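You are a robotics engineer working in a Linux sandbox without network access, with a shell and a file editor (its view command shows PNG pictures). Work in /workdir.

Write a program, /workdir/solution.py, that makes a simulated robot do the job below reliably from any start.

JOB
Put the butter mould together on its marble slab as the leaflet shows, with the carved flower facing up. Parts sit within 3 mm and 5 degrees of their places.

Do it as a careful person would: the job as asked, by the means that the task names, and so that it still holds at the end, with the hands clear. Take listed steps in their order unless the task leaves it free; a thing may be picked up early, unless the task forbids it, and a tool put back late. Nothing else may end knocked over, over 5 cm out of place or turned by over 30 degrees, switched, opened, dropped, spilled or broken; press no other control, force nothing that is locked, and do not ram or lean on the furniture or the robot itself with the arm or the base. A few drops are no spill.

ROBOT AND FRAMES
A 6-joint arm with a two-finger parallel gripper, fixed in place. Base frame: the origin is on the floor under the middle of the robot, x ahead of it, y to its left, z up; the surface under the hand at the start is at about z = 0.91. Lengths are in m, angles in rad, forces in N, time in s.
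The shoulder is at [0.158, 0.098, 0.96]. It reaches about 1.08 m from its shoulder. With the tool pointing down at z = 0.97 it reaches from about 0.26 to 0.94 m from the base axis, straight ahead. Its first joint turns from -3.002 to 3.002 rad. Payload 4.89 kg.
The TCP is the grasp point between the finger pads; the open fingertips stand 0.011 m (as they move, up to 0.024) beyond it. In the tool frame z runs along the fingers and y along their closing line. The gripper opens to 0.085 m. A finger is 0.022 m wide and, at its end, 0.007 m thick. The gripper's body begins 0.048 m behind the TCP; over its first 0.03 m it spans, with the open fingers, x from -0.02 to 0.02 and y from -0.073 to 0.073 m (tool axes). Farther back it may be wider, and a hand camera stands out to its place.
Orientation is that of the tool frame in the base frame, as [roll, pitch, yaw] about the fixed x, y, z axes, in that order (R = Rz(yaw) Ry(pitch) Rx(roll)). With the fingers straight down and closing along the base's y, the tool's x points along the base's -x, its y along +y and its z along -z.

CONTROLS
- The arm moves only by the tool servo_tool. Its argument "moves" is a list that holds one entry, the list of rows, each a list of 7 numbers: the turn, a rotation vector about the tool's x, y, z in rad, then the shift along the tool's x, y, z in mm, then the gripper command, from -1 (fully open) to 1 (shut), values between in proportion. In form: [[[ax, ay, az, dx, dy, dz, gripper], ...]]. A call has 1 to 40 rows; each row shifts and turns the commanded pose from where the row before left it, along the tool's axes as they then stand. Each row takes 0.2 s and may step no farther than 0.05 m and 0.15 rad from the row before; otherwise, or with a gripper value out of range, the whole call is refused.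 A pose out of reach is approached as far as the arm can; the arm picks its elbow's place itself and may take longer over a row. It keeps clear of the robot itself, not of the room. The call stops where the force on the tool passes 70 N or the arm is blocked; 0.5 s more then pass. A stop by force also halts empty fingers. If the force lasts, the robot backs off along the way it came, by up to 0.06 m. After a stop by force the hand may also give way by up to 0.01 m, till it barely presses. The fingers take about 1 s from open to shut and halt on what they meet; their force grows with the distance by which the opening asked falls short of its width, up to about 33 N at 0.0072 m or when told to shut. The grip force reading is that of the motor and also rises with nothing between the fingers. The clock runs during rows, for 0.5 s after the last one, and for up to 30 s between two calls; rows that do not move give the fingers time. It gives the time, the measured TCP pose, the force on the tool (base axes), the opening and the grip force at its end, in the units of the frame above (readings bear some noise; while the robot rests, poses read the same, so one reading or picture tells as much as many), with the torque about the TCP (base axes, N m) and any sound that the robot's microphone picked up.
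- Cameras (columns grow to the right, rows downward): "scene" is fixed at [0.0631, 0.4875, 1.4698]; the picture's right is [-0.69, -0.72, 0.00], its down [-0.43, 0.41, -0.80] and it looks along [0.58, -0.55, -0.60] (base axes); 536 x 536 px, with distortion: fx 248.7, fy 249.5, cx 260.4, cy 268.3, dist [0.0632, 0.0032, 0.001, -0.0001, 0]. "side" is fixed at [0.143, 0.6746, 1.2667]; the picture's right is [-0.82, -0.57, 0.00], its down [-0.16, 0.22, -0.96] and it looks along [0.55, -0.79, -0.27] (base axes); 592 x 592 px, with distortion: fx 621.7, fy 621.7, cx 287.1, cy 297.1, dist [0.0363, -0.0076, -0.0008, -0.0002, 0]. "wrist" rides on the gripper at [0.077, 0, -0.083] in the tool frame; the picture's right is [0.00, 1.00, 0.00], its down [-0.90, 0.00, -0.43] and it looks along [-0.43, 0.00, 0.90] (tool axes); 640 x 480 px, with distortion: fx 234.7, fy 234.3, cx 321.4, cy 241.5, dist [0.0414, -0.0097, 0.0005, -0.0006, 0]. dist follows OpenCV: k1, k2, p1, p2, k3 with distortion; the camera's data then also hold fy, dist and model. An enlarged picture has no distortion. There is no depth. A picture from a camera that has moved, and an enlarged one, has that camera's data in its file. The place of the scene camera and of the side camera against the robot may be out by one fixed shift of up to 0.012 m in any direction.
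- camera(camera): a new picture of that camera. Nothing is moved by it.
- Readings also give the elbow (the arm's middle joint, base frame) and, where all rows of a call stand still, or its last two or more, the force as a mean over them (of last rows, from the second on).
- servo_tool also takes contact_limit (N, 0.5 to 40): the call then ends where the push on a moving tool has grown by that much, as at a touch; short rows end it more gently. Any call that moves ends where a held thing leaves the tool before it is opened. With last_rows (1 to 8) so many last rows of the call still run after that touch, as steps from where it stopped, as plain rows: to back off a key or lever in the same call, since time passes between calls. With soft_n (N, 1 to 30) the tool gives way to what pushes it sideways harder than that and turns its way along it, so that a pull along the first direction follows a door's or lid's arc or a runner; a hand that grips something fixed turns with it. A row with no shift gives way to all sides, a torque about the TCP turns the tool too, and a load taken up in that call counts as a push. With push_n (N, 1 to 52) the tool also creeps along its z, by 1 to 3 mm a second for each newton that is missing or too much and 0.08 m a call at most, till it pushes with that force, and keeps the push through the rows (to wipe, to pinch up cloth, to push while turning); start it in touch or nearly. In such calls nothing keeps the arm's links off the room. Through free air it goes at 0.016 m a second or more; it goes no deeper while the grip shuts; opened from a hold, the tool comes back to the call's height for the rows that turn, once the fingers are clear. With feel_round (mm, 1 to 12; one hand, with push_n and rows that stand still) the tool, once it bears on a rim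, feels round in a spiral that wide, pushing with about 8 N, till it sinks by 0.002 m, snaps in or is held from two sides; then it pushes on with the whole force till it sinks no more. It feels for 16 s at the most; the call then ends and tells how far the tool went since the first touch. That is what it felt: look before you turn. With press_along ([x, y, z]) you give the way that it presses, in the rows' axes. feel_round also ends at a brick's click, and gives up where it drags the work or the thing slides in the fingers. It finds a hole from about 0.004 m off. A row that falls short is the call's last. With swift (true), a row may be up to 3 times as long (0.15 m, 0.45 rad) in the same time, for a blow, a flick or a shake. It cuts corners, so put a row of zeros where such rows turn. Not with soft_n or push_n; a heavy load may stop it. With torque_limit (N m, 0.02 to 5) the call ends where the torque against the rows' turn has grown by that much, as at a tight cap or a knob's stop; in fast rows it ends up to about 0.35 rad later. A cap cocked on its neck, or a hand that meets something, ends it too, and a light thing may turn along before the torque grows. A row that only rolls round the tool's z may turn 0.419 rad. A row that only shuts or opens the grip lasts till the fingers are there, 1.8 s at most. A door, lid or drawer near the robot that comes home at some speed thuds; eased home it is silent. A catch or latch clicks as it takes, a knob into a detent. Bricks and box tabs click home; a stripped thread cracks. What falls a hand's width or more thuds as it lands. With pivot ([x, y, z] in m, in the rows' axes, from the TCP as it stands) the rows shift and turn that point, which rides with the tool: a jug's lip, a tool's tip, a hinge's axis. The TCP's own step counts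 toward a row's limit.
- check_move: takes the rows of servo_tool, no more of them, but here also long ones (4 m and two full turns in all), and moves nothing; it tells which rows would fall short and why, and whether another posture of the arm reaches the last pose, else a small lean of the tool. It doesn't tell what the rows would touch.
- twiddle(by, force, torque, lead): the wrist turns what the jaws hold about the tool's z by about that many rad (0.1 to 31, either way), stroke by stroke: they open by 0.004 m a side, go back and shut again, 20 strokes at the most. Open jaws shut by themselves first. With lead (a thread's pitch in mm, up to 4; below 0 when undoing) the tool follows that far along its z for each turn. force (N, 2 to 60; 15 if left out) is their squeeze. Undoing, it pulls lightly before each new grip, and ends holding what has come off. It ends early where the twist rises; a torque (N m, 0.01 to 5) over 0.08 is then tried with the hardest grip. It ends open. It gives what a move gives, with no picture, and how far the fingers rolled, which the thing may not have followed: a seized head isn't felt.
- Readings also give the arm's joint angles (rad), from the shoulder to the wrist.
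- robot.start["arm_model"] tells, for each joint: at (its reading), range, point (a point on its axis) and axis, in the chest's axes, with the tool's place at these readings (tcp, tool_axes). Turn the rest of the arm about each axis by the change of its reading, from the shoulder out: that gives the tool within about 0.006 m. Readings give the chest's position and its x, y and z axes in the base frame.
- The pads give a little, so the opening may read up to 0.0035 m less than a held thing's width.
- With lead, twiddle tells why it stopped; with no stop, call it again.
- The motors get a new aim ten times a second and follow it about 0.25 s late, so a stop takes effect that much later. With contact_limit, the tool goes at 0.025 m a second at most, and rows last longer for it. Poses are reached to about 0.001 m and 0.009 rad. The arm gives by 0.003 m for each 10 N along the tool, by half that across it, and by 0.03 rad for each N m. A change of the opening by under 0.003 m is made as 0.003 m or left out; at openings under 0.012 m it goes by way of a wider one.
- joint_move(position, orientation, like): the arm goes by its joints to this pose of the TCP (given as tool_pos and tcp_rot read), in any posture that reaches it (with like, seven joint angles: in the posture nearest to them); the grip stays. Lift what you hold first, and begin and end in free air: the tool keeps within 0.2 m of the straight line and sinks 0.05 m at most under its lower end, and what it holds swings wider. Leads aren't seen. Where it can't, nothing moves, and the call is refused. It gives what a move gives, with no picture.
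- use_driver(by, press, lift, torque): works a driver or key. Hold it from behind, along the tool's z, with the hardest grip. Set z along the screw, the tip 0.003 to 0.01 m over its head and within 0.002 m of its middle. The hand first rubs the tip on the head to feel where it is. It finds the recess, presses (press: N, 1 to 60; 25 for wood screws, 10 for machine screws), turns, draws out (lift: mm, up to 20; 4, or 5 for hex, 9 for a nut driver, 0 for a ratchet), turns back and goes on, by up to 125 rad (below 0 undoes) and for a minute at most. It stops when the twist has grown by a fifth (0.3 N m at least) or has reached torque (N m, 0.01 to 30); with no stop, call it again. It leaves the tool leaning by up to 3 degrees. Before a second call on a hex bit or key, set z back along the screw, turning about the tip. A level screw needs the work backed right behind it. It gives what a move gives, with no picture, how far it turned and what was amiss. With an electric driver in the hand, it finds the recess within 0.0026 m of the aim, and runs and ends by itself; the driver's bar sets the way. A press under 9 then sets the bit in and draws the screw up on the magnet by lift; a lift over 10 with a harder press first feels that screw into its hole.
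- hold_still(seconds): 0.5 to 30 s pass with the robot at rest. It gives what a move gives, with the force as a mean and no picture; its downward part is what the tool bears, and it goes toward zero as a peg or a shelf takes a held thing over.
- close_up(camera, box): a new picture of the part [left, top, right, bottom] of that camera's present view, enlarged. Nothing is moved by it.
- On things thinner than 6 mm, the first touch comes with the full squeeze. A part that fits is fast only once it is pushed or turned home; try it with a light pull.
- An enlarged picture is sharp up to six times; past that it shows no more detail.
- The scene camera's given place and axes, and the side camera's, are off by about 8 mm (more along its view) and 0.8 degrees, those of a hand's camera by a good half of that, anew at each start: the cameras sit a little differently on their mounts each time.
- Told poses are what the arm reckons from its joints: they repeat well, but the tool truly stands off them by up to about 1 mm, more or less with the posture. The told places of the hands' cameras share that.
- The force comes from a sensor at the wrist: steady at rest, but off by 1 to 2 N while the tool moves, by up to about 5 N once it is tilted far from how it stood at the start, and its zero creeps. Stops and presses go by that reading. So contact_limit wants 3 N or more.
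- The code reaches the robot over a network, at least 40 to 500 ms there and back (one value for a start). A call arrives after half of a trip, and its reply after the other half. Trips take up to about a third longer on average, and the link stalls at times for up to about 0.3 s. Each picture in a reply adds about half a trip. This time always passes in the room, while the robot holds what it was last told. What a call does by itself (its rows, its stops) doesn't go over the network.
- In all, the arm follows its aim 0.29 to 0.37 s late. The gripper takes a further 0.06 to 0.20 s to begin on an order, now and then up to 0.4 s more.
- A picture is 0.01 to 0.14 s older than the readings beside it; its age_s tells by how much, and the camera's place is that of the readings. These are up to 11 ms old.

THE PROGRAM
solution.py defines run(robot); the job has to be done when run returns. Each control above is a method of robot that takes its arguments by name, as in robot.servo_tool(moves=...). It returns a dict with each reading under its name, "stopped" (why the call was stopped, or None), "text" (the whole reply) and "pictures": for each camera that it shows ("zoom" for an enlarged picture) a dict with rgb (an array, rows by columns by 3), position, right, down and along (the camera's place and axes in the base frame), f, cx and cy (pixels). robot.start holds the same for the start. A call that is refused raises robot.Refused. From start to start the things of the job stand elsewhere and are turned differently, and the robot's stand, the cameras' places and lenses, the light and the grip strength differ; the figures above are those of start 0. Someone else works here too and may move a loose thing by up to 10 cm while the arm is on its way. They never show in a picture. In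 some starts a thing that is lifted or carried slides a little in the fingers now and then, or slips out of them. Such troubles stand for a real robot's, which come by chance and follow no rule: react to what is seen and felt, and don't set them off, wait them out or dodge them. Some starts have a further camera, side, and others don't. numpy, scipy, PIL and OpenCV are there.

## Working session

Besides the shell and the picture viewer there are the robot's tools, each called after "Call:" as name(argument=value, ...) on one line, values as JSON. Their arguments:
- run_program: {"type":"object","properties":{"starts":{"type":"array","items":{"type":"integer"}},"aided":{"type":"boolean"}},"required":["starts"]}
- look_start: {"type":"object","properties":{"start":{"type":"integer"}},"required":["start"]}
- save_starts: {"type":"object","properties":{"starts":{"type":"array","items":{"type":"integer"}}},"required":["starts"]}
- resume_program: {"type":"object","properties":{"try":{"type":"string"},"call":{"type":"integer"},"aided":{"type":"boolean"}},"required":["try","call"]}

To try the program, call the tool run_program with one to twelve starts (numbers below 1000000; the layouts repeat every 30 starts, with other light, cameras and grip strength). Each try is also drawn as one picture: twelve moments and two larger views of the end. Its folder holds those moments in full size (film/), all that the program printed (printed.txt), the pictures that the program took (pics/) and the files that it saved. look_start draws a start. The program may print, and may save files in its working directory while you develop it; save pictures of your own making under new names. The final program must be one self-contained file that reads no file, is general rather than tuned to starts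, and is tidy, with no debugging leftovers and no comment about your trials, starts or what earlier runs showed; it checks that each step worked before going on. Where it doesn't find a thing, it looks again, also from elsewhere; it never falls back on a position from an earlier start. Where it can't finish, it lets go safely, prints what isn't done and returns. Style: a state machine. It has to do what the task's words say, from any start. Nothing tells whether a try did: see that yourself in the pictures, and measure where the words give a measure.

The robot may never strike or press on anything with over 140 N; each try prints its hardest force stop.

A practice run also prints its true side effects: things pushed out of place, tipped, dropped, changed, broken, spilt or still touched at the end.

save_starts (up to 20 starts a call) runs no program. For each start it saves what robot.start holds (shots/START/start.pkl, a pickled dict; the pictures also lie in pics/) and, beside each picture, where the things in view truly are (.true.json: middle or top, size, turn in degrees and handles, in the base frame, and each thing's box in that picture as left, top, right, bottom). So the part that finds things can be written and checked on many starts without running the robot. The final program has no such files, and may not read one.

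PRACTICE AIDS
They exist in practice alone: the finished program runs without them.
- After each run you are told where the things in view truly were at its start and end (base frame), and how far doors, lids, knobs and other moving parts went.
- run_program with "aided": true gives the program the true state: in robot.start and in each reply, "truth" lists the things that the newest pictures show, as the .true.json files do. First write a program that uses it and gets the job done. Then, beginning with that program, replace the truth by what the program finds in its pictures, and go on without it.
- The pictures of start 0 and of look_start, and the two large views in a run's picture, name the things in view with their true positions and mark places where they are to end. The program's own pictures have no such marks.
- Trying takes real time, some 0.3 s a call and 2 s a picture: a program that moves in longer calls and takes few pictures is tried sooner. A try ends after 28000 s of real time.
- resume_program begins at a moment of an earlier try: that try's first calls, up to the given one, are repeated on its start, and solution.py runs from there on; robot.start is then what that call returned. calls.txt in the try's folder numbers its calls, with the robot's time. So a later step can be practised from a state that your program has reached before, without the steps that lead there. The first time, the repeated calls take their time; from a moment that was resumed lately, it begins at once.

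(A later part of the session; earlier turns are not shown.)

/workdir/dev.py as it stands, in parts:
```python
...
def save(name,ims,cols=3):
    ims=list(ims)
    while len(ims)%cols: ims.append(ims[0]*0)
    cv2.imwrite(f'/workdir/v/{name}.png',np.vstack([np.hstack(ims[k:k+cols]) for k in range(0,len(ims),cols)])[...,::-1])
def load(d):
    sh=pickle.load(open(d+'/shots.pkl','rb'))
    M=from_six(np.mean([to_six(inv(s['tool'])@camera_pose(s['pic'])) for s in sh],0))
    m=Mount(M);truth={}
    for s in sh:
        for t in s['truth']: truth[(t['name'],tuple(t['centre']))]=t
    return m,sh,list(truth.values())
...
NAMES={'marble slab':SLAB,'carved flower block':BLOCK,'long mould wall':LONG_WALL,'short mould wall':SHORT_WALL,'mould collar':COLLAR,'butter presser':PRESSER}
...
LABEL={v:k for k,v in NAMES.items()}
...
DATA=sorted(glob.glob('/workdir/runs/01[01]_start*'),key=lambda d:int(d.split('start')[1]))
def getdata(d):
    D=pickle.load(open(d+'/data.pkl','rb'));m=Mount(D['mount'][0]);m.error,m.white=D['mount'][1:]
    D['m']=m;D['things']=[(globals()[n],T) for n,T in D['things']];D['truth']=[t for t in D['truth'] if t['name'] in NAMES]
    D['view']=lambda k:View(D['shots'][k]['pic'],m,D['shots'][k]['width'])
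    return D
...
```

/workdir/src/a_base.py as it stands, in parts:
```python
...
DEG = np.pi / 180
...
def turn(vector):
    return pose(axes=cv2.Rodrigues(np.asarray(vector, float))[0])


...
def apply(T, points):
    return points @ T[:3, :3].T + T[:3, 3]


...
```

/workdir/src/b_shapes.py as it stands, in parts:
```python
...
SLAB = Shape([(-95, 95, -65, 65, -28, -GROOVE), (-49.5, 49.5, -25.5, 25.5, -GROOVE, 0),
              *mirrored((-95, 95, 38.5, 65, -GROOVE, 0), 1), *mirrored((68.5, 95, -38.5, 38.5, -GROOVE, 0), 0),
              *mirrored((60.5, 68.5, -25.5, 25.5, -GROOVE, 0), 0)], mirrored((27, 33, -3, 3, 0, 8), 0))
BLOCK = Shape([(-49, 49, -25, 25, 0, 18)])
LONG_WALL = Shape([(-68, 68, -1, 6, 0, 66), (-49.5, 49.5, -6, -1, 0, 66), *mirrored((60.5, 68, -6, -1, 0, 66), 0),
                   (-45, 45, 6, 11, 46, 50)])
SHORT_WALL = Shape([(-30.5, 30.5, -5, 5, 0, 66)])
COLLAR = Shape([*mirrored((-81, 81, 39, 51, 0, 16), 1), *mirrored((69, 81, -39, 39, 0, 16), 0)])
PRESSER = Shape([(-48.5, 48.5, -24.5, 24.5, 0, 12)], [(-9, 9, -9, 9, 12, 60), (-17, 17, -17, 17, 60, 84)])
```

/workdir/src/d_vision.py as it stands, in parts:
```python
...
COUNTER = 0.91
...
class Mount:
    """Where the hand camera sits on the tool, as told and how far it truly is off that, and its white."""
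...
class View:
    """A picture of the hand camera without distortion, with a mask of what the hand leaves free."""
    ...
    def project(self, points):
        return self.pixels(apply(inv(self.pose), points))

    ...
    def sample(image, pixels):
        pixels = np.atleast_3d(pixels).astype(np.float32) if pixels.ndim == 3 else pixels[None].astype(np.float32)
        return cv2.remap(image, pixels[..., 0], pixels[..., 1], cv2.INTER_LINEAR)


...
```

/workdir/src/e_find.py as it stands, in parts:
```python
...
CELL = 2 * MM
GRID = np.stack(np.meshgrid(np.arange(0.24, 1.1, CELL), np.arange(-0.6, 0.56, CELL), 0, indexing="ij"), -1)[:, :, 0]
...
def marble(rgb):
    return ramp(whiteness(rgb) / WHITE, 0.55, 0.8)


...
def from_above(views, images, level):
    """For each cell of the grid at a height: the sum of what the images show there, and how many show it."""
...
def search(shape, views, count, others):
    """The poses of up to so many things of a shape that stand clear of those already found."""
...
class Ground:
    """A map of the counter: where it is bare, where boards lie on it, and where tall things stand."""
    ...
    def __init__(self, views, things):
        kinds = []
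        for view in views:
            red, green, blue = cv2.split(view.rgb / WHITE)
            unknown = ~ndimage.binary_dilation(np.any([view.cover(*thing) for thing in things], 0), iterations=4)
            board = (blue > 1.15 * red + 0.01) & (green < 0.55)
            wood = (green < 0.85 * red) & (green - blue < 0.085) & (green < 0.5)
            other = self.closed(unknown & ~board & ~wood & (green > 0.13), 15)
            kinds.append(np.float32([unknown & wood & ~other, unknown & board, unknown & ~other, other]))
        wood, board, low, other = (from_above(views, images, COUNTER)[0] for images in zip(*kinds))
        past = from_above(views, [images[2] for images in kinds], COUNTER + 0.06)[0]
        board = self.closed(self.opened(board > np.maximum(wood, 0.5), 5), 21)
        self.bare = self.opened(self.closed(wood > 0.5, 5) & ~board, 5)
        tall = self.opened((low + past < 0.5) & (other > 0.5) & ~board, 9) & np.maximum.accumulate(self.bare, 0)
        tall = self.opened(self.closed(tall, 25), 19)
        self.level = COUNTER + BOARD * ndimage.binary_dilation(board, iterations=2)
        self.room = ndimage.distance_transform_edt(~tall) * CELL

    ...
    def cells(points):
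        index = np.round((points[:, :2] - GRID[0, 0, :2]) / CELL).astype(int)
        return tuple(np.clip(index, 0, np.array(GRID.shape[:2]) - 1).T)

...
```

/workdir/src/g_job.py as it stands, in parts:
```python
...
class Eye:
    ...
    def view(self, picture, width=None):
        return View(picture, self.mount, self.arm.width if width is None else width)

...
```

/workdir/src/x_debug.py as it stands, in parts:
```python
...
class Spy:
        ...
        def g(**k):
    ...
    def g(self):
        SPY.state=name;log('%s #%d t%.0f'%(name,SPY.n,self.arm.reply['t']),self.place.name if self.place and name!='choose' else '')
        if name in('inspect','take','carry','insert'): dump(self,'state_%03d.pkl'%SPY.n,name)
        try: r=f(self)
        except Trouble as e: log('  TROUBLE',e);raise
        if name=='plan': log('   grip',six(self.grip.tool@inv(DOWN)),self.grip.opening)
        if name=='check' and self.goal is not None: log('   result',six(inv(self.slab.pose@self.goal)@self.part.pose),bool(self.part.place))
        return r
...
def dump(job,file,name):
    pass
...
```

Call:
run_program(starts=[1,5,14,20])

```text
start 1: the program ran to its end; ended at 421 s after 139 calls; force stops 0; side effects: none; picture: runs/013_start1/film.png
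truly, at the start (base frame, m): marble slab middle [0.612, -0.194, 0.928], turned -8.0 degrees; long mould wall middle [0.771, -0.118, 0.943], turned 107.0 degrees; short mould wall middle [0.905, 0.01, 0.953], turned -90.0 degrees; long mould wall middle [0.747, 0.098, 0.953], turned 76.0 degrees; short mould wall middle [0.905, -0.05, 0.953], turned -90.0 degrees; carved flower block middle [0.656, 0.271, 0.929], turned -86.0 degrees; mould collar middle [0.64, 0.043, 0.925], turned 88.0 degrees; butter presser middle [0.738, 0.278, 0.962], turned -86.0 degrees; butter print board middle [0.704, 0.178, 0.915], turned -86.0 degrees
truly, at the end (base frame, m): marble slab middle [0.612, -0.194, 0.928], turned -8.0 degrees; long mould wall middle [0.617, -0.161, 0.959], turned 172.0 degrees; short mould wall middle [0.557, -0.188, 0.959], turned 172.0 degrees; long mould wall middle [0.607, -0.229, 0.959], turned -8.0 degrees; short mould wall middle [0.666, -0.203, 0.959], turned -8.0 degrees; carved flower block middle [0.612, -0.194, 0.947], turned -7.0 degrees; mould collar middle [0.64, 0.043, 0.925], turned 88.0 degrees; butter presser middle [0.738, 0.278, 0.962], turned -86.0 degrees; butter wall board middle [0.905, -0.1, 0.921], turned -90.0 degrees; bread bin lid middle [0.91, -0.41, 1.119], turned 90.0 degrees; bread bin middle [0.91, -0.41, 1.002], turned 90.0 degrees; butter print board middle [0.704, 0.178, 0.915], turned -86.0 degrees; dog treat middle [0.689, -0.614, 0.928], turned -90.0 degrees; butter mould leaflet middle [1.09, -0.1, 1.043], turned -90.0 degrees; yellow cone middle [0.803, -0.611, 0.945], turned -90.0 degrees; spice jar middle [0.961, 0.112, 0.983], turned -45.0 degrees
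truly, parts that move: spice carousel turntable turns from 0 (shut) to 360 (open) degrees: 0 at the start, 0 to 0 on the way, 0 at the end; toaster lever slides from 0 (shut) to 76 (open) mm: -0 at the start, -0 to -0 on the way, -0 at the end
check: the short wall does not sit in its place
Not done: the short wall is not in its place.
Not done: the collar is not in its place.
Not done: the presser is not in its place.
troubles 1 cpu 34

start 5: the program ran to its end; ended at 231 s after 76 calls; force stops 0; side effects: none; picture: runs/013_start5/film.png
truly, at the start (base frame, m): marble slab middle [0.498, -0.116, 0.928], turned 162.0 degrees; long mould wall middle [0.748, -0.221, 0.953], turned -24.0 degrees; short mould wall middle [0.805, 0.01, 0.953], turned -90.0 degrees; long mould wall middle [0.663, -0.07, 0.943], turned 112.0 degrees; short mould wall middle [0.805, -0.05, 0.953], turned -90.0 degrees; carved flower block middle [0.539, 0.262, 0.929], turned -90.0 degrees; mould collar middle [0.535, 0.089, 0.928], turned -17.0 degrees; butter presser middle [0.621, 0.262, 0.962], turned -90.0 degrees; butter print board middle [0.581, 0.165, 0.915], turned -90.0 degrees
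truly, at the end (base frame, m): marble slab middle [0.498, -0.116, 0.928], turned 162.0 degrees; long mould wall middle [0.748, -0.221, 0.953], turned -24.0 degrees; short mould wall middle [0.805, 0.01, 0.953], turned -90.0 degrees; long mould wall middle [0.487, -0.148, 0.959], turned -18.0 degrees; short mould wall middle [0.805, -0.05, 0.953], turned -90.0 degrees; carved flower block middle [0.497, -0.115, 0.947], turned -18.0 degrees; mould collar middle [0.535, 0.089, 0.928], turned -17.0 degrees; butter presser middle [0.621, 0.262, 0.962], turned -90.0 degrees; butter wall board middle [0.805, -0.1, 0.921], turned -90.0 degrees; bread bin middle [0.811, -0.423, 1.002], turned 91.0 degrees; bread bin lid middle [0.814, -0.426, 1.119], turned 91.0 degrees; butter mould leaflet middle [0.991, -0.099, 1.043], turned -89.0 degrees; spice jar middle [0.91, 0.091, 0.983], turned 0.0 degrees; spice jar middle [0.861, 0.111, 0.983], turned -45.0 degrees; spice jar middle [0.959, 0.111, 0.983], turned 45.0 degrees; spice jar middle [0.841, 0.16, 0.983], turned -90.0 degrees
truly, parts that move: spice carousel turntable turns from 0 (shut) to 360 (open) degrees: 0 at the start, 0 to 0 on the way, 0 at the end; toaster lever slides from 0 (shut) to 76 (open) mm: -0 at the start, -0 to -0 on the way, -0 at the end
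take: the fingers met something on their way down
Not done: the long wall is not in its place.
Not done: the short wall is not in its place.
Not done: the short wall is not in its place.
Not done: the collar is not in its place.
Not done: the presser is not in its place.
troubles 1 cpu 30

start 14: the program ran to its end; ended at 223 s after 79 calls; force stops 0; side effects: none; picture: runs/013_start14/film.png
truly, at the start (base frame, m): marble slab middle [0.581, -0.109, 0.928], turned 5.0 degrees; long mould wall middle [0.824, 0.0, 0.953], turned -79.0 degrees; short mould wall middle [0.885, 0.046, 0.953], turned -88.0 degrees; long mould wall middle [0.928, -0.123, 0.953], turned 92.0 degrees; short mould wall middle [0.887, -0.014, 0.953], turned -88.0 degrees; carved flower block middle [0.661, 0.343, 0.929], turned -96.0 degrees; mould collar middle [0.699, 0.146, 0.928], turned -62.0 degrees; butter presser middle [0.742, 0.334, 0.962], turned -96.0 degrees; bread bin lid middle [0.91, -0.36, 1.119], turned 90.0 degrees
truly, at the end (base frame, m): marble slab middle [0.581, -0.109, 0.928], turned 5.0 degrees; long mould wall middle [0.578, -0.075, 0.959], turned -175.0 degrees; short mould wall middle [0.885, 0.046, 0.953], turned -88.0 degrees; long mould wall middle [0.928, -0.123, 0.953], turned 92.0 degrees; short mould wall middle [0.887, -0.014, 0.953], turned -88.0 degrees; carved flower block middle [0.581, -0.109, 0.947], turned -175.0 degrees; mould collar middle [0.699, 0.146, 0.928], turned -62.0 degrees; butter presser middle [0.742, 0.334, 0.962], turned -96.0 degrees; bread bin lid middle [0.91, -0.36, 1.119], turned 90.0 degrees; butter wall board middle [0.889, -0.064, 0.921], turned -88.0 degrees; bread bin middle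 [0.91, -0.36, 1.002], turned 90.0 degrees; butter mould leaflet middle [1.09, -0.05, 1.043], turned -90.0 degrees; spice jar middle [0.961, 0.161, 0.983], turned -45.0 degrees; spice jar middle [1.01, 0.141, 0.983], turned 0.0 degrees
truly, parts that move: spice carousel turntable turns from 0 (shut) to 360 (open) degrees: 0 at the start, 0 to 0 on the way, 0 at the end
plan: no grip leaves room for the hand
Not done: the long wall is not in its place.
Not done: the short wall is not in its place.
Not done: the short wall is not in its place.
Not done: the collar is not in its place.
Not done: the presser is not in its place.
troubles 1 cpu 29

start 20: the program ran to its end; ended at 336 s after 119 calls; force stops 0; side effects: none; picture: runs/013_start20/film.png
truly, at the start (base frame, m): marble slab middle [0.63, -0.229, 0.928], turned -172.0 degrees; long mould wall middle [0.654, -0.067, 0.943], turned -11.0 degrees; short mould wall middle [0.896, 0.093, 0.953], turned -87.0 degrees; long mould wall middle [0.822, 0.265, 0.943], turned -88.0 degrees; short mould wall middle [0.899, 0.033, 0.953], turned -87.0 degrees; carved flower block middle [0.659, 0.375, 0.929], turned -99.0 degrees; mould collar middle [0.574, 0.142, 0.924], turned -148.0 degrees; butter presser middle [0.74, 0.363, 0.962], turned -99.0 degrees
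truly, at the end (base frame, m): marble slab middle [0.63, -0.229, 0.928], turned -172.0 degrees; long mould wall middle [0.626, -0.194, 0.959], turned -173.0 degrees; short mould wall middle [0.896, 0.091, 0.953], turned -87.0 degrees; long mould wall middle [0.634, -0.263, 0.959], turned 8.0 degrees; short mould wall middle [0.684, -0.221, 0.959], turned -173.0 degrees; carved flower block middle [0.63, -0.229, 0.947], turned -173.0 degrees; mould collar middle [0.574, 0.142, 0.924], turned -148.0 degrees; butter presser middle [0.74, 0.363, 0.962], turned -99.0 degrees; bread bin lid middle [0.91, -0.31, 1.119], turned 90.0 degrees; butter wall board middle [0.901, -0.018, 0.921], turned -87.0 degrees; butter mould leaflet middle [1.09, 0.0, 1.043], turned -90.0 degrees; spice jar middle [0.961, 0.211, 0.983], turned -45.0 degrees; spice jar middle [1.01, 0.191, 0.983], turned 0.0 degrees; bread bin middle [0.91, -0.31, 1.002], turned 90.0 degrees; spice jar middle [0.941, 0.26, 0.983], turned -90.0 degrees; spice jar middle [1.059, 0.211, 0.983], turned 45.0 degrees
truly, parts that move: spice carousel turntable turns from 0 (shut) to 360 (open) degrees: 0 at the start, 0 to 0 on the way, 0 at the end
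inspect: the short wall is no longer where it was seen
Not done: the short wall is not in its place.
Not done: the collar is not in its place.
Not done: the presser is not in its place.
troubles 1 cpu 32
```

```bash
cd /workdir && sed -n '/^check #.*long wall/,$p' runs/013_start1/log.txt | cut -c1-220 | tail -75
```

```text
    fit #84 LONG_WALL 0.78 [ 0.26  0.2  -1.64  0.08 -0.12 -0.05]
    fit #84 SLAB 0.92 [-0.3  -0.54 -0.07 -0.03  0.03 -0.02]
    fit #86 LONG_WALL 0.82 [ 0.19  0.03 -0.14  0.   -0.46 -0.04]
    fit #86 SLAB 0.89 [ 0.04  0.22  0.78  0.04 -0.01  0.06]
    fit #88 LONG_WALL 0.84 [-0.13  0.11 -0.29  0.04  0.28 -0.04]
    fit #88 SLAB 0.93 [-0.23 -0.17 -0.44 -0.03 -0.04 -0.04]
insert #88 t261 long wall
    #89 t270 37 {'contact_limit': 4} [-0.23 -0.47 -1.64  0.05  0.17  0.02] F [-0.6  0.2 -0.3] M [ 0.01 -0.09  0.04] w12.0 
release #89 t270 long wall
    #90 t272 4  [-0.8  -1.05 -1.5  -0.35  0.57  0.02] F [-0.4  0.   0.4] M [-0.04 -0.05  0.04] w19.1 
    #91 t274 5   F [-0.5 -0.3  0.1] M [ 0.06 -0.06  0.  ] w19.1 
    #92 t275 4   F [-0.7  0.   0. ] M [-0.01 -0.11  0.01] w19.1 
check #92 t275 long wall
    fit #93 SLAB 0.94 [ 0.27  0.02 -0.16 -0.05  0.02 -0.05]
    fit #93 LONG_WALL 0.91 [-0.7  -0.63  1.02 -0.75 -0.21 -0.09]
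   result [ 0.28 -1.45 -0.74 -0.72 -0.15 -0.03] True
choose #93 t275 
inspect #93 t275 short wall
plan #99 t310 short wall
   grip [ -6.34   0.    70.51  -0.   -15.    -0.  ] 0.026000000000000002
take #99 t310 short wall
    #100 t318 37  [-20.04   0.75 -77.03  -0.11  -0.41   0.35] F [-1.   0.3  1. ] M [-0.07 -0.12 -0.01] w26.5 
    fit #101 SHORT_WALL 0.92 [ 0.18  0.29  0.06 -0.02  0.04 -0.13]
    #102 t320 4  [ -8.39   0.21 -33.39  -0.28  -0.45   0.23] F [-0.7  0.3  1.3] M [-0.05 -0.05  0.  ] w26.5 
    #103 t323 10 {'contact_limit': 5} [ 0.12 -0.28  0.77 -0.28 -0.45  0.23] F [-1.1  0.1  1.3] M [-0.05 -0.1   0.02] w26.5 
    #104 t326 5  [-0.06 -0.18  0.51 -0.02 -0.23  0.12] F [-0.9  0.3  1. ] M [-0.05 -0.06 -0.01] w9.9 
    #105 t327 4   F [-0.9  0.7  0. ] M [-0.09 -0.12 -0.01] w9.9 
    #106 t329 6   F [-0.6  0.7  0. ] M [-0.12 -0.08 -0.04] w9.9 
carry #106 t329 short wall
    fit #108 SHORT_WALL 0.75 [ 0.39 -0.04  0.64 -0.02 -0.3   0.  ]
    fit #108 SLAB 0.97 [ 0.05  0.26 -0.18  0.15  0.03  0.04]
    fit #110 SHORT_WALL 0.76 [-0.03  0.05  0.37  0.05 -0.47  0.  ]
    fit #110 SLAB 0.97 [-0.06 -0.34 -0.25  0.06  0.04  0.01]
insert #110 t337 short wall
    #111 t346 40 {'contact_limit': 4} [ 0.92  0.08 29.07 -0.19 -0.27 -0.25] F [-0.  -0.4 -0.4] M [0.06 0.02 0.06] w9.9 
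    #112 t352 27 {'contact_limit': 4} [ 1.2   0.2   0.67 -0.2  -0.33 -0.37] F [-0.1 -0.3  0. ] M [ 0.03 -0.1   0.07] w9.9 stopped in row 27: the force on the tool changed by as much 
release #112 t352 short wall
    #113 t355 4  [ 1.1   0.2   0.67 -0.19 -0.33 -0.25] F [-0.2 -0.4 -0.3] M [0.05 0.01 0.06] w17.3 
    #114 t356 5   F [-0.7  0.4 -0.9] M [-0.07 -0.08  0.06] w17.3 
    #115 t358 4   F [-0.6  0.2 -0.9] M [-0.05 -0.06  0.03] w17.3 
check #115 t358 short wall
    fit #116 SLAB 0.98 [ 0.07  0.36 -0.14  0.09  0.03  0.04]
    fit #116 SHORT_WALL 0.87 [-2.13 -0.55  1.71  0.01  0.86 -0.05]
   result [-1.02  0.05  2.08 -0.24  0.66 -0.45] True
choose #116 t358 
inspect #116 t358 short wall
plan #120 t370 short wall
   grip [ -6.34   0.    70.51  -0.   -15.    -0.  ] 0.026000000000000002
take #120 t370 short wall
    #121 t379 39  [-20.44   0.23 -77.14   0.03  -0.18  -0.01] F [-0.7  0.4  0.6] M [-0.07 -0.08  0.01] w26.0 
    fit #122 SHORT_WALL 0.92 [ 0.48 -0.13  0.13 -0.01  0.03 -0.05]
    #123 t381 5  [ -9.05  -0.37 -33.67   0.01  -0.22  -0.06] F [-0.6  0.2  0.5] M [-0.04 -0.09  0.01] w26.0 
    #124 t384 10 {'contact_limit': 5} [ 0.16 -0.46  0.41  0.01 -0.22 -0.06] F [-0.7  0.2  0. ] M [-0.06 -0.12  0.02] w26.0 
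    #125 t386 5  [ 0.16 -0.46  0.41  0.01 -0.22 -0.06] F [-0.5  0.5  0.3] M [-0.05 -0.09  0.02] w9.9 
    #126 t388 4   F [-0.7  0.2 -0.1] M [-0.04 -0.1  -0.02] w9.9 
    #127 t390 6   F [-0.8  0.5 -0.2] M [-0.1  -0.11 -0.02] w9.9 
carry #127 t390 short wall
    fit #129 SHORT_WALL 0.69 [ 0.42 -0.01  0.87 -0.04 -0.46 -0.01]
    fit #129 SLAB 0.94 [-0.49 -0.02  0.18 -0.25 -0.04 -0.08]
    fit #131 SHORT_WALL 0.86 [-0.4   0.01  0.74 -0.   -0.15 -0.  ]
    fit #131 SLAB 0.96 [-0.03 -0.13 -0.02 -0.19 -0.08  0.03]
    fit #133 SHORT_WALL 0.81 [-0.1  -0.01  0.46  0.01 -0.52  0.  ]
    fit #133 SLAB 0.96 [ 0.09  0.1   0.03 -0.17 -0.08 -0.01]
insert #133 t400 short wall
    #134 t409 40 {'contact_limit': 4} [-0.25  0.2  32.71 -0.17 -0.33 -0.22] F [0.4 1.5 0.2] M [-0.21  0.07 -0.05] w9.9 
    #135 t415 28 {'contact_limit': 4} [-0.87  0.09  2.14 -0.22 -0.62 -0.18] F [2.5 1.3 1.2] M [-0.27 -0.13 -0.03] w9.9 
release #135 t415 short wall
    #136 t417 4  [-0.85  0.03  2.14 -0.22 -0.62  0.28] F [0.6 1.4 0.4] M [-0.14  0.01 -0.02] w17.3 
    #137 t419 5   F [-1.7  0.5 -0.1] M [-0.06 -0.25 -0.07] w17.3 
    #138 t420 4   F [-1.5  0.1  0. ] M [-0.03 -0.23 -0.07] w17.3 
check #138 t420 short wall
    fit #139 SLAB 0.97 [-0.04 -0.16 -0.03 -0.1  -0.08  0.01]
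    fit #139 SHORT_WALL 0.79 [-0.67  0.37  0.39 -0.22 -0.13  0.09]
  TROUBLE the short wall does not sit in its place
recover #139 t420 short wall
```

```bash
cd /workdir && for s in 5 14; do echo == $s; tail -14 runs/013_start$s/log.txt | cut -c1-220; done; echo == 20; tail -40 runs/013_start20/log.txt | cut -c1-220
```

```text
== 5
    fit #68 SLAB 0.96 [ 0.08 -0.09 -0.08  0.03 -0.03 -0.01]
    fit #68 LONG_WALL 0.94 [ 0.08 -0.48 -0.21 -0.06  0.04  0.32]
   result [-1.03 -0.4  -1.53 -0.27  0.5  -0.01] True
choose #68 t204 
inspect #68 t204 long wall
plan #72 t220 long wall
   grip [  -6.34    0.     82.01   23.49   -0.   -178.46] 0.02
take #72 t220 long wall
    #73 t227 21  [ 20.01   1.19 -77.19   0.12  -0.22  -0.31] F [-0.5 -0.4  0.5] M [ 0.04 -0.07 -0.04] w19.2 
    fit #74 LONG_WALL 0.96 [-0.25  0.27  0.06  0.21  0.07  0.08]
    #75 t230 5  [ 10.26   3.62 -39.37   2.04  -1.4    0.29] F [ 0.9  8.1 12.6] M [-1.35  0.05  0.02] w19.9 
    #76 t231 10 {'contact_limit': 5} [  7.73   3.   -31.87   1.7   -1.     0.28] F [-0.4 -0.8  0.2] M [ 0.09 -0.05 -0.06] w19.2 stopped in row 3: the force on the tool changed by as much a
  TROUBLE the fingers met something on their way down
recover #76 t231 long wall
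== 14
    #71 t209 2 {'contact_limit': 4} [-0.43 -0.58 -1.13  0.17  0.06 -0.05] F [ 0.4  0.8 -0.5] M [-0.12  0.01  0.03] w12.0 
release #71 t209 long wall
    #72 t212 4  [-0.43 -0.58 -1.13  0.17  0.06 -0.05] F [ 0.5  0.8 -0.1] M [-0.12  0.05  0.03] w19.2 
    #73 t213 5   F [ 0.  -0.4  0.2] M [ 0.04 -0.02 -0.03] w19.2 
    #74 t215 4   F [-0.5  0.8 -0.3] M [-0.12 -0.09  0.  ] w19.2 
check #74 t215 long wall
    fit #75 SLAB 0.94 [ 0.06  0.35  0.03  0.01 -0.08 -0.03]
    fit #75 LONG_WALL 0.94 [ 0.98  0.69 -0.52 -0.53  0.46  0.04]
   result [-1.03 -0.81 -1.66 -0.5   0.53 -0.  ] True
choose #75 t215 
inspect #75 t215 long wall
plan #79 t223 long wall
  TROUBLE no grip leaves room for the hand
recover #79 t223 long wall
== 20
check #88 t245 long wall
    fit #89 SLAB 0.97 [ 0.06 -0.31 -0.23 -0.02  0.03 -0.05]
    fit #89 LONG_WALL 0.96 [-0.49  0.34 -0.55  0.29  0.79 -0.28]
   result [-0.66  0.27 -1.46  0.17  0.5   0.04] True
choose #89 t245 
inspect #89 t245 short wall
plan #94 t270 short wall
   grip [ -6.34   0.    70.51  -0.   -15.    -0.  ] 0.026000000000000002
take #94 t270 short wall
    #95 t280 39  [-17.86  -5.82 -76.58   0.11   0.19  -0.17] F [-0.2  0.   0.6] M [-0.02 -0.02  0.03] w25.9 
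    fit #96 SHORT_WALL 0.67 [-0.17  1.09  0.07  0.26 -0.01 -0.31]
    #97 t282 5  [ -7.46  -2.57 -33.32   0.14  -0.21   0.11] F [-0.1 -0.2  0.8] M [0.02 0.   0.01] w25.9 
    #98 t285 10 {'contact_limit': 5} [ 0.81  0.01  1.31  0.14 -0.21  0.11] F [-0.3  0.   0.8] M [-0.01 -0.02  0.02] w25.9 
    #99 t288 5  [ 0.85  0.3   1.08 -0.11 -0.16 -0.  ] F [-0.1  1.2  1. ] M [0.1  0.01 0.07] w10.1 
    #100 t290 5   F [0.4 0.1 0.3] M [-0.01  0.07  0.  ] w10.1 
    #101 t292 6   F [-0.1  0.1  0.4] M [-0.02 -0.01 -0.01] w10.1 
carry #101 t292 short wall
    fit #103 SHORT_WALL 0.87 [ 2.65  0.64  1.09  0.2  -1.57 -0.08]
    fit #103 SLAB 0.96 [ 0.15  0.31 -0.3  -0.23  0.04  0.06]
    fit #105 SHORT_WALL 0.87 [ 0.18  0.02  0.04  0.02 -0.44  0.  ]
    fit #105 SLAB 0.96 [ 0.08 -0.04 -0.36 -0.15  0.03 -0.02]
    fit #107 SHORT_WALL 0.85 [-0.29 -0.01  0.42  0.    0.34  0.  ]
    fit #107 SLAB 0.96 [ 0.07  0.15 -0.   -0.07  0.07  0.01]
    fit #109 SHORT_WALL 0.86 [-0.4  -0.    0.49 -0.01  0.5  -0.  ]
    fit #109 SLAB 0.95 [ 0.02 -0.27  0.13 -0.07  0.04 -0.01]
insert #109 t302 short wall
    #110 t312 40 {'contact_limit': 4} [ 0.21 -0.24 28.6   0.04  0.22 -0.  ] F [ 0.7 -0.2  0.3] M [0.05 0.11 0.01] w10.1 
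    #111 t318 27 {'contact_limit': 4} [-0.27 -0.43  0.9   0.04  0.22 -0.  ] F [ 1.2 -0.4  1. ] M [0.07 0.14 0.02] w10.1 stopped in row 26: the force on the tool changed by as much 
release #111 t318 short wall
    #112 t319 4  [-0.27 -0.43  0.9   0.04  0.22 -0.  ] F [ 0.8 -0.2  0.8] M [0.04 0.09 0.01] w16.8 
    #113 t321 5   F [ 0. -1.  0.] M [ 0.14 -0.03  0.  ] w16.8 
    #114 t323 4   F [ 0.2 -0.5 -0.1] M [0.06 0.   0.  ] w16.8 
check #114 t323 short wall
    fit #115 SLAB 0.96 [-0.01  0.26 -0.04 -0.02  0.05 -0.  ]
    fit #115 SHORT_WALL 0.81 [ 0.28 -0.86 -0.23  0.34  0.05 -0.27]
   result [-0.81 -0.38  0.41  0.41  0.32 -0.27] True
choose #115 t323 
inspect #115 t323 short wall
  TROUBLE the short wall is no longer where it was seen
recover #119 t335 short wall
```

```bash
cd /workdir && cat mont.py; ls runs/013_start5/film runs/013_start20/pics | tail -22; python3 mont.py v/a.png 3 640 runs/013_start5/fit_074_LONG_WALL.jpg runs/013_start5/film/11_*.png runs/013_start1/fit_133_SHORT_WALL.jpg runs/013_start1/fit_139_SHORT_WALL.jpg $(ls runs/013_start20/pics/*zoom.png | tail -2)
```

```text
import sys
from PIL import Image, ImageDraw
def mont(files,out,cols,size=None,labels=None,crop=None):
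    ims=[Image.open(f).convert('RGB') for f in files]
    if crop: ims=[i.crop(crop) for i in ims]
    if size: ims=[i.resize((size,int(i.height*size/i.width)),Image.LANCZOS) for i in ims]
    w=max(i.width for i in ims);h=max(i.height for i in ims)
    rows=(len(ims)+cols-1)//cols
    M=Image.new('RGB',(w*cols,h*rows))
    d=ImageDraw.Draw(M)
    for k,i in enumerate(ims):
        M.paste(i,((k%cols)*w,(k//cols)*h))
        d.text(((k%cols)*w+3,(k//cols)*h+3),str(labels[k] if labels else k),fill=(255,255,0))
    M.save(out)
if __name__=='__main__':
    mont(sys.argv[4:],sys.argv[1],int(sys.argv[2]),int(sys.argv[3]) or None,[f.split('/')[-1] for f in sys.argv[4:]])
138_zoom.json
138_zoom.png
145_zoom.json
145_zoom.png
147_zoom.json
147_zoom.png
150_zoom.json
150_zoom.png

runs/013_start5/film:
00_0s.png
01_16s.png
02_29s.png
03_41s.png
04_57s.png
05_94s.png
06_121s.png
07_138s.png
08_167s.png
09_187s.png
10_211s.png
11_231s.png
```

View /workdir/v/a.png

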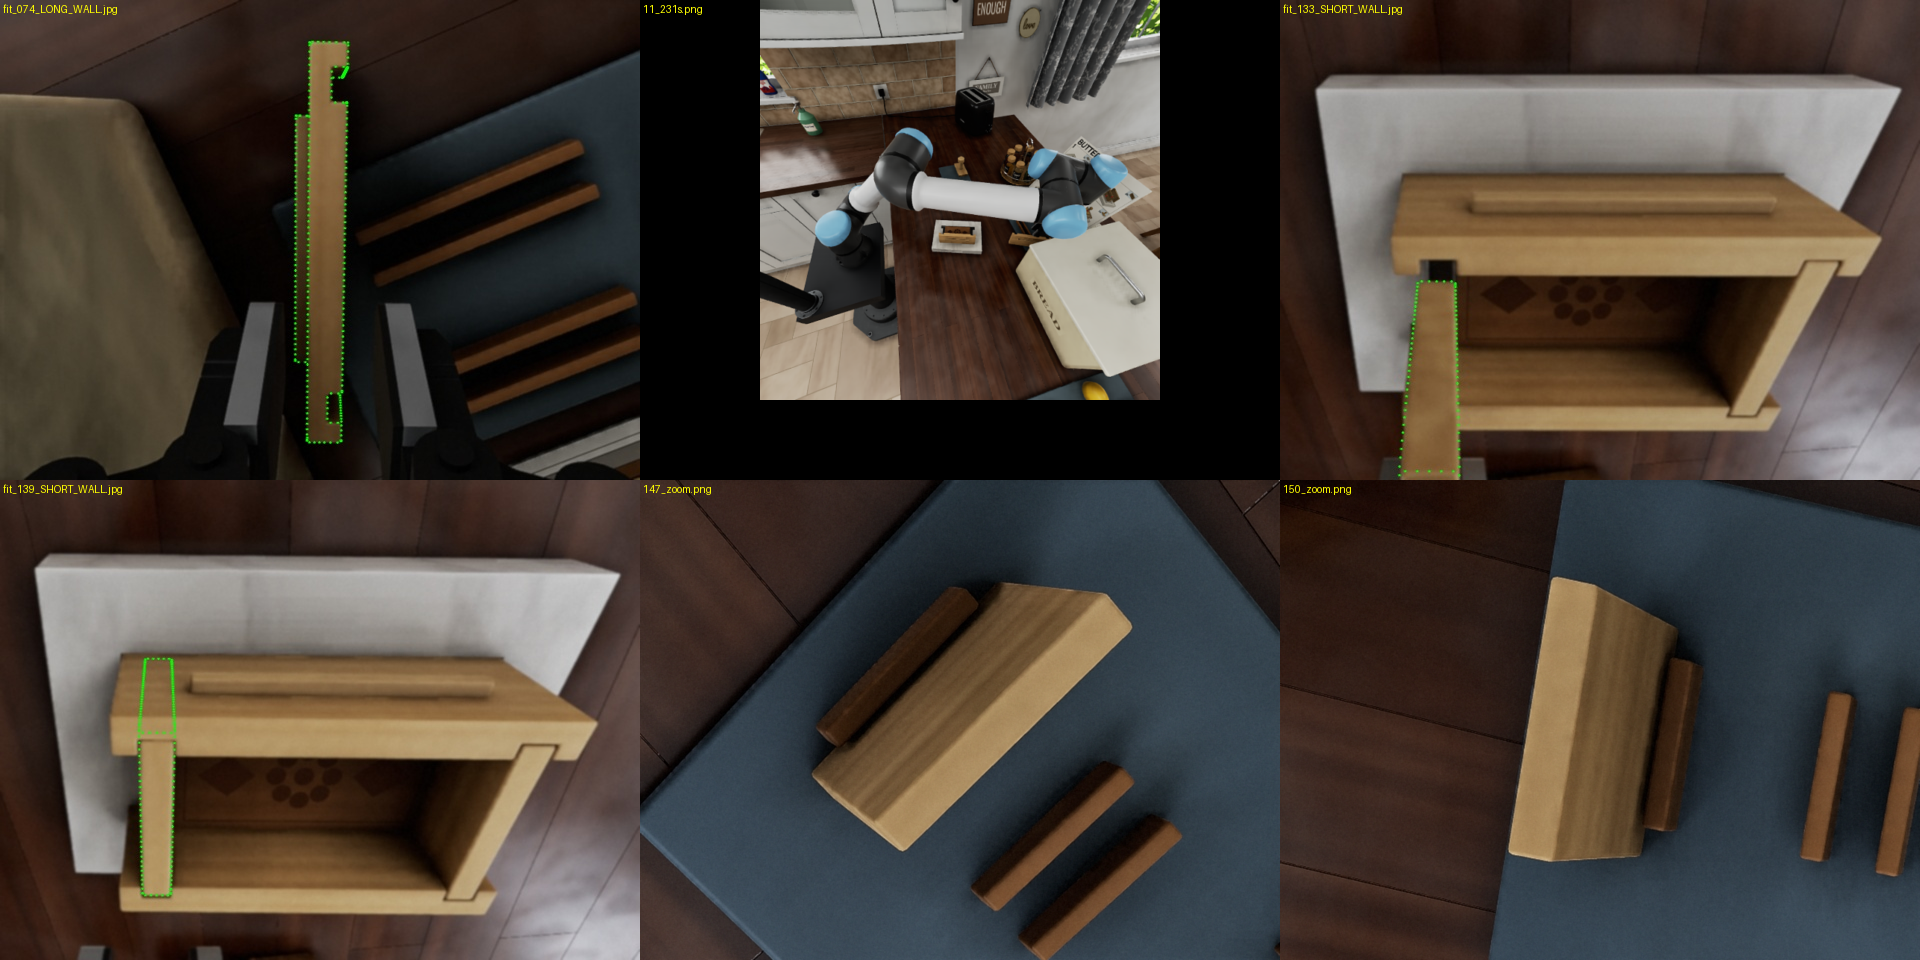

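```bash
cd /workdir && cat > rd.py <<'E'
from dev import *
import json
def rundata(d):
    D=pickle.load(open(d+'/data.pkl','rb'));m=Mount(D['mount'][0]);m.error,m.white=D['mount'][1:]
    D['m']=m;D['view']=lambda p:View(p['pic'],m,p['width'])
    D['survey']=[D['view'](p) for p in D['pics'] if p['state']=='survey' and 'dist' in p['pic']][:8]
    D['at']=lambda n:D['view'](next(p for p in D['pics'] if p['n']==n))
    return D
def true_things(s):
    out={}
    for f in glob.glob(f'/workdir/shots/{s%30}/pics/*.true.json')+glob.glob(f'/workdir/shots/{s%30+30}/pics/*.true.json'):
        for t in json.load(open(f))['things']: out[(t['name'],tuple(np.round(t['centre'],2)))]=t
    return list(out.values())
def find_all(views):
    things=[(SLAB,T) for T in search(SLAB,views,1,[])]
    for shape,c in ((COLLAR,1),(BLOCK,1),(PRESSER,1),(LONG_WALL,2),(SHORT_WALL,2)):
        things+=[(shape,T) for T in search(shape,views,c,things)]
    return things
def map_image(views,g,things,truth,level=COUNTER):
    tot=0;cnt=0
    for v in views:
        px=v.project(GRID+level*Z);seen=v.sample(v.free,px)
        tot=tot+v.sample(v.rgb,px)*seen[...,None];cnt=cnt+seen
    img=np.clip(tot/(cnt[...,None]+1e-3)*1.3,0,255).astype(np.uint8)
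    img=cv2.resize(img,None,fx=2,fy=2)
    def cont(mask,col):
        cs,_=cv2.findContours(cv2.resize(mask.astype(np.uint8),None,fx=2,fy=2,interpolation=0),cv2.RETR_LIST,cv2.CHAIN_APPROX_NONE);cv2.drawContours(img,cs,-1,col,1)
    cont(g.room==0,(255,0,0));cont(g.level>COUNTER,(0,128,255));cont(g.bare,(255,255,0))
    P=lambda p:tuple(int(v) for v in ((p[:2]-GRID[0,0,:2])/CELL*2)[::-1])
    for s,T in things:
        for p in apply(T,s.points): cv2.circle(img,P(p),0,(0,255,0))
    for t in truth:
        if t['name'] in NAMES: continue
        R=turn(t['yaw']*DEG*Z)[:3,:3];c=np.array(t['centre']);h=np.array(t['size'])/2
        cv2.polylines(img,[np.array([P(c+R@(h*k)) for k in([1,1,0],[1,-1,0],[-1,-1,0],[-1,1,0])])],True,(255,0,255),1)
    return img[::-1,::-1].copy()
E
cat > t11.py <<'E'
from rd import *
ims=[]
for s in(5,14):
    D=rundata(f'runs/013_start{s}');V=D['survey'];things=find_all(V);g=Ground(V,things);tr=true_things(s)
    pickle.dump([(LABEL[a],T) for a,T in things],open(f'runs/013_start{s}/things.pkl','wb'))
    print([(t['name'],t['centre'],t['size'],t['yaw'],t['foot_top_z']) for t in tr if 'bin' in t['name'] or 'carousel' in t['name'] or 'leaf' in t['name']])
    ims.append(map_image(V,g,things,tr)[:620,200:1100])
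save('a',ims,2)
E
python3 t11.py
```

```text
[]
[('bread bin lid', [0.91, -0.36, 1.119], [0.278, 0.298, 0.062], 90.0, [1.088, 1.15])]
```

View /workdir/v/a.png

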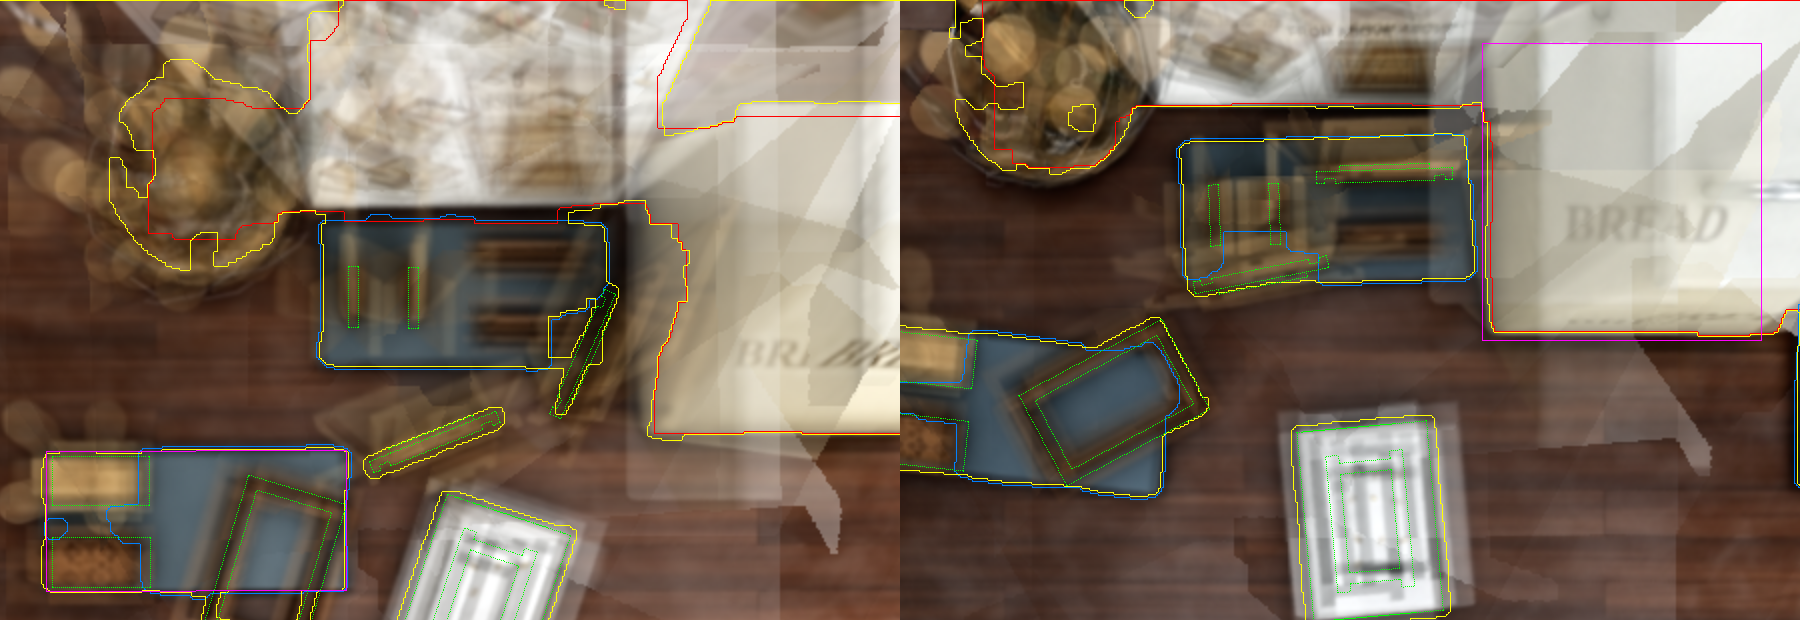

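```bash
cd /workdir && cat > t12.py <<'E'
from rd import *
sets=[]
for d in DATA:
    D=pickle.load(open(d+'/data.pkl','rb'));tr=D['truth'];E=getdata(d)
    print(d,len(D['shots']),[(t['name'],t['centre'],t['size'],t['yaw'],t['foot_top_z']) for t in tr if 'bin' in t['name']][:2])
print(sorted({(t['name'],tuple(t['size']),tuple(t['foot_top_z'])) for t in tr if t['name'] not in NAMES}))
print(D.keys(),D['shots'][0].keys())
E
python3 t12.py; cat t8.py | head -30
```

```text
/workdir/runs/010_start0 22 [('bread bin lid', [0.91, -0.36, 1.119], [0.278, 0.298, 0.062], 90.0, [1.088, 1.15]), ('bread bin', [0.91, -0.36, 1.002], [0.27, 0.29, 0.185], 90.0, [0.91, 1.095])]
/workdir/runs/010_start3 20 [('bread bin lid', [0.81, -0.46, 1.119], [0.278, 0.298, 0.062], 90.0, [1.088, 1.15]), ('bread bin', [0.81, -0.46, 1.002], [0.27, 0.29, 0.185], 90.0, [0.91, 1.095])]
/workdir/runs/011_start4 20 [('bread bin lid', [0.81, -0.36, 1.119], [0.278, 0.298, 0.062], 90.0, [1.088, 1.15]), ('bread bin', [0.81, -0.36, 1.002], [0.27, 0.29, 0.185], 90.0, [0.91, 1.095])]
/workdir/runs/011_start8 20 [('bread bin lid', [0.81, -0.41, 1.119], [0.278, 0.298, 0.062], 90.0, [1.088, 1.15]), ('bread bin', [0.81, -0.41, 1.002], [0.27, 0.29, 0.185], 90.0, [0.91, 1.095])]
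/workdir/runs/011_start11 20 [('bread bin lid', [0.91, -0.41, 1.119], [0.278, 0.298, 0.062], 90.0, [1.088, 1.15]), ('bread bin', [0.91, -0.41, 1.002], [0.27, 0.29, 0.185], 90.0, [0.91, 1.095])]
/workdir/runs/011_start12 20 [('bread bin lid', [0.96, -0.36, 1.119], [0.278, 0.298, 0.062], 90.0, [1.088, 1.15]), ('bread bin', [0.96, -0.36, 1.002], [0.27, 0.29, 0.185], 90.0, [0.91, 1.095])]
/workdir/runs/011_start14 20 [('bread bin lid', [0.91, -0.36, 1.119], [0.278, 0.298, 0.062], 90.0, [1.088, 1.15]), ('bread bin', [0.91, -0.36, 1.002], [0.27, 0.29, 0.185], 90.0, [0.91, 1.095])]
/workdir/runs/011_start15 20 [('bread bin lid', [0.81, -0.36, 1.119], [0.278, 0.298, 0.062], 90.0, [1.088, 1.15]), ('bread bin', [0.81, -0.36, 1.002], [0.27, 0.29, 0.185], 90.0, [0.91, 1.095])]
/workdir/runs/011_start22 20 [('bread bin lid', [0.81, -0.31, 1.119], [0.278, 0.298, 0.062], 90.0, [1.088, 1.15]), ('bread bin', [0.81, -0.31, 1.002], [0.27, 0.29, 0.185], 90.0, [0.91, 1.095])]
/workdir/runs/011_start24 20 [('bread bin lid', [0.91, -0.51, 1.119], [0.278, 0.298, 0.062], 90.0, [1.088, 1.15]), ('bread bin', [0.91, -0.51, 1.002], [0.27, 0.29, 0.185], 90.0, [0.91, 1.095])]
/workdir/runs/011_start25 20 [('bread bin lid', [0.91, -0.46, 1.119], [0.278, 0.298, 0.062], 90.0, [1.088, 1.15]), ('bread bin', [0.91, -0.46, 1.002], [0.27, 0.29, 0.185], 90.0, [0.91, 1.095])]
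/workdir/runs/011_start31 20 [('bread bin lid', [0.91, -0.41, 1.119], [0.278, 0.298, 0.062], 90.0, [1.088, 1.15]), ('bread bin', [0.91, -0.41, 1.002], [0.27, 0.29, 0.185], 90.0, [0.91, 1.095])]
exec(open('dev.py').read())
ims=[]
for d in SETS:
    if sys.argv[1:] and d.split('start')[1] not in sys.argv[1:]: continue
    m,vs,truth=getset(d); print('==',d[-8:]);things=[];t=time.time()
    for shape,n in((SLAB,1),(COLLAR,1),(BLOCK,1),(PRESSER,1),(LONG_WALL,2),(SHORT_WALL,2)):
        SC.clear();Ts=search(shape,vs,n,things)
        if len(Ts)<n: print('   MISSING',LABEL[shape])
        for T,sc in zip(Ts,SC):
            things.append((shape,T));e=match(shape,T,truth)
            if e and (sc<.75 or norm(e[0])>4 or abs(e[1])>2 or abs(e[2]-e[3])>3): print('  ',LABEL[shape],'%.2f'%sc,e[0].round(1),np.round(e[1:],1))
    g=Ground(vs,things);print(round(time.time()-t))
    im=np.dstack([(g.room==0)*255,g.bare*120,(g.level>.915)*255]).astype(np.uint8)
    for s,T in things: im[g.cells(apply(T,s.skin))]=255
    ims.append(cv2.resize(im,None,fx=.8,fy=.8,interpolation=cv2.INTER_AREA))
save('a',ims,4)Traceback (most recent call last):
  File "/workdir/t12.py", line 6, in <module>
    print(sorted({(t['name'],tuple(t['size']),tuple(t['foot_top_z'])) for t in tr if t['name'] not in NAMES}))
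                                   ~^^^^^^^^
KeyError: 'size'
```

```bash
cd /workdir && cat > t12.py <<'E'
from rd import *
sets=[]
for d in DATA:
    D=pickle.load(open(d+'/data.pkl','rb'));tr=[t for t in D['truth'] if 'size' in t];E=getdata(d)
    V=[E['view'](k) for k in range(len(E['shots'])) if 'dist' in E['shots'][k]['pic']][:8]
    sets.append((d[-7:],V,E['things'],tr))
D=rundata('runs/013_start5');sets.append(('5',D['survey'],[(NAMES[a],T) for a,T in pickle.load(open('runs/013_start5/things.pkl','rb'))],[dict(name='bread bin lid',centre=[.81,-.41,1.1],size=[.278,.298,.06],yaw=90)]))
print(sorted({(t['name'],tuple(t['size']),tuple(t['foot_top_z'])) for t in tr if t['name'] not in NAMES}))
ims=[]
for n,V,things,tr in sets:
    g=Ground(V,things)
    lid=next(t for t in tr if t['name']=='bread bin lid');c=lid['centre']
    xs=np.arange(c[0]-.145,c[0]+.05,.02);out=[]
    for x in xs:
        P=np.c_[np.full(100,x),c[1]+.139+np.linspace(.1,-.098,100),np.zeros(100)];m=g.room[g.cells(P)]==0
        out.append(100-2*np.argmax(m) if m.any() else -99)
    P=np.c_[c[0]-.149-np.linspace(.1,-.098,100),np.full(100,c[1]+.1),np.zeros(100)];m=g.room[g.cells(P)]==0
    print(n,out,'front',100-2*np.argmax(m))
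    ims.append(cv2.resize(map_image(V,g,things,[t for t in tr if t['name'] in('bread bin lid','spice carousel','butter mould leaflet','toaster')])[:660,100:1000],None,fx=.5,fy=.5,interpolation=cv2.INTER_AREA))
save('a',ims,4)
E
python3 t12.py | sed 's/np.int64//g'
python3 - <<'E'
p='/workdir/src/e_find.py';s=open(p).read()
s=s.replace("""        wood, board, low, other = (from_above(views, images, COUNTER)[0] for images in zip(*kinds))
        past = from_above(views, [images[2] for images in kinds], COUNTER + 0.06)[0]
""","""        wood, board, low, other = (from_above(views, images, COUNTER + level)[0]
                                   for images, level in zip(zip(*kinds), (0, 0, 0.1, 0.1)))
""").replace("(low + past < 0.5)","(low < 0.5)").replace("kinds.append(np.float32([unknown & wood & ~other, unknown & board, unknown & ~other, other]))","kinds.append(np.float32([unknown & wood & ~other, unknown & board, ~other & ~(~unknown & (marble(view.rgb) > 0)), other]))")
open('/workdir/src/e_find.py','w').write(s)
E
python3 t12.py | sed 's/np.int64//g' | tail -13
```

```text
[('bread bin', (0.27, 0.29, 0.185), (0.91, 1.095)), ('bread bin lid', (0.278, 0.298, 0.062), (1.088, 1.15)), ('butter mould leaflet', (0.3, 0.193, 0.265), (0.91, 1.175)), ('butter print board', (0.3, 0.14, 0.01), (0.91, 0.92)), ('butter wall board', (0.28, 0.14, 0.022), (0.91, 0.932)), ('spice jar', (0.042, 0.042, 0.105), (0.93, 1.035))]
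_start0 [-99, (-14), (-14), (-14), (-10), (-10), (-10), (-10), (-14), (-14)] front -10
_start3 [(-14), (-12), (-10), (-8), (-8), (-8), (-8), (-10), (-10), (-10)] front -4
_start4 [(-30), (-18), (-18), (-14), (-14), (-14), (-18), (-22), (-36), (-42)] front -4
_start8 [(-20), (-12), (-12), (-8), (-8), (-12), (-12), (-20), (-20), (-24)] front -4
start11 [-99, (-12), (-12), (-12), (-12), (-8), (-4), (-4), (-4), (-4)] front -6
start12 [-99, (-32), (-32), (-32), (-32), (-10), (-10), (-10), (-10), (-10)] front -12
start14 [-99, (-10), (-10), (-10), (-10), (-10), (-10), (-10), (-10), (-10)] front -6
start15 [-99, (-14), (-10), (-10), (-10), (-10), (-10), (-10), (-10), (-18)] front -6
start22 [-99, (-14), (-12), (-12), (-12), (-12), (-12), (-12), (-12), (-12)] front -6
start24 [-99, (-14), (-14), (-14), (-14), (-14), (-16), (-16), (-16), (-16)] front -6
start25 [-99, (-26), (-26), (-38), (-38), (-38), (-38), (-38), (-30), (-30)] front -10
start31 [-99, (-12), (-12), (-12), (-12), (-12), (-16), (-24), (-24), (-26)] front -6
5 [-99, (-24), (-24), (-28), (-30), (-40), (-44), (-56), (-56), (-56)] front -6
_start0 [(-10), (2), (6), (14), (14), (14), (14), (14), (14), (14)] front 6
_start3 [(-10), (8), (8), (8), (8), (8), (8), (8), (8), (8)] front 26
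_start4 [(-6), (-2), (2), (10), (10), (10), (10), (10), (10), (10)] front 2
_start8 [(-4), (-4), (-4), (-4), (-4), (4), (4), (4), (4), (4)] front 2
start11 [(-42), (4), (8), (8), (8), (8), (8), (22), (24), (24)] front -6
start12 [(-14), (-2), (6), (6), (10), (14), (14), (14), (14), (14)] front -2
start14 [(-10), (2), (10), (10), (10), (10), (10), (10), (14), (14)] front 6
start15 [(-28), (-14), (6), (6), (10), (10), (10), (10), (10), (10)] front 0
start22 [(-8), (0), (0), (4), (4), (4), (4), (4), (4), (4)] front 2
start24 [(20), (20), (20), (16), (16), (16), (16), (16), (16), (44)] front 82
start25 [(4), (4), (4), (4), (4), (6), (6), (6), (6), (22)] front 6
start31 [(-4), (0), (4), (4), (4), (4), (4), (4), (22), (22)] front 6
5 [(-4), (-4), (-4), (-4), (-4), (4), (4), (4), (4), (4)] front 0
```

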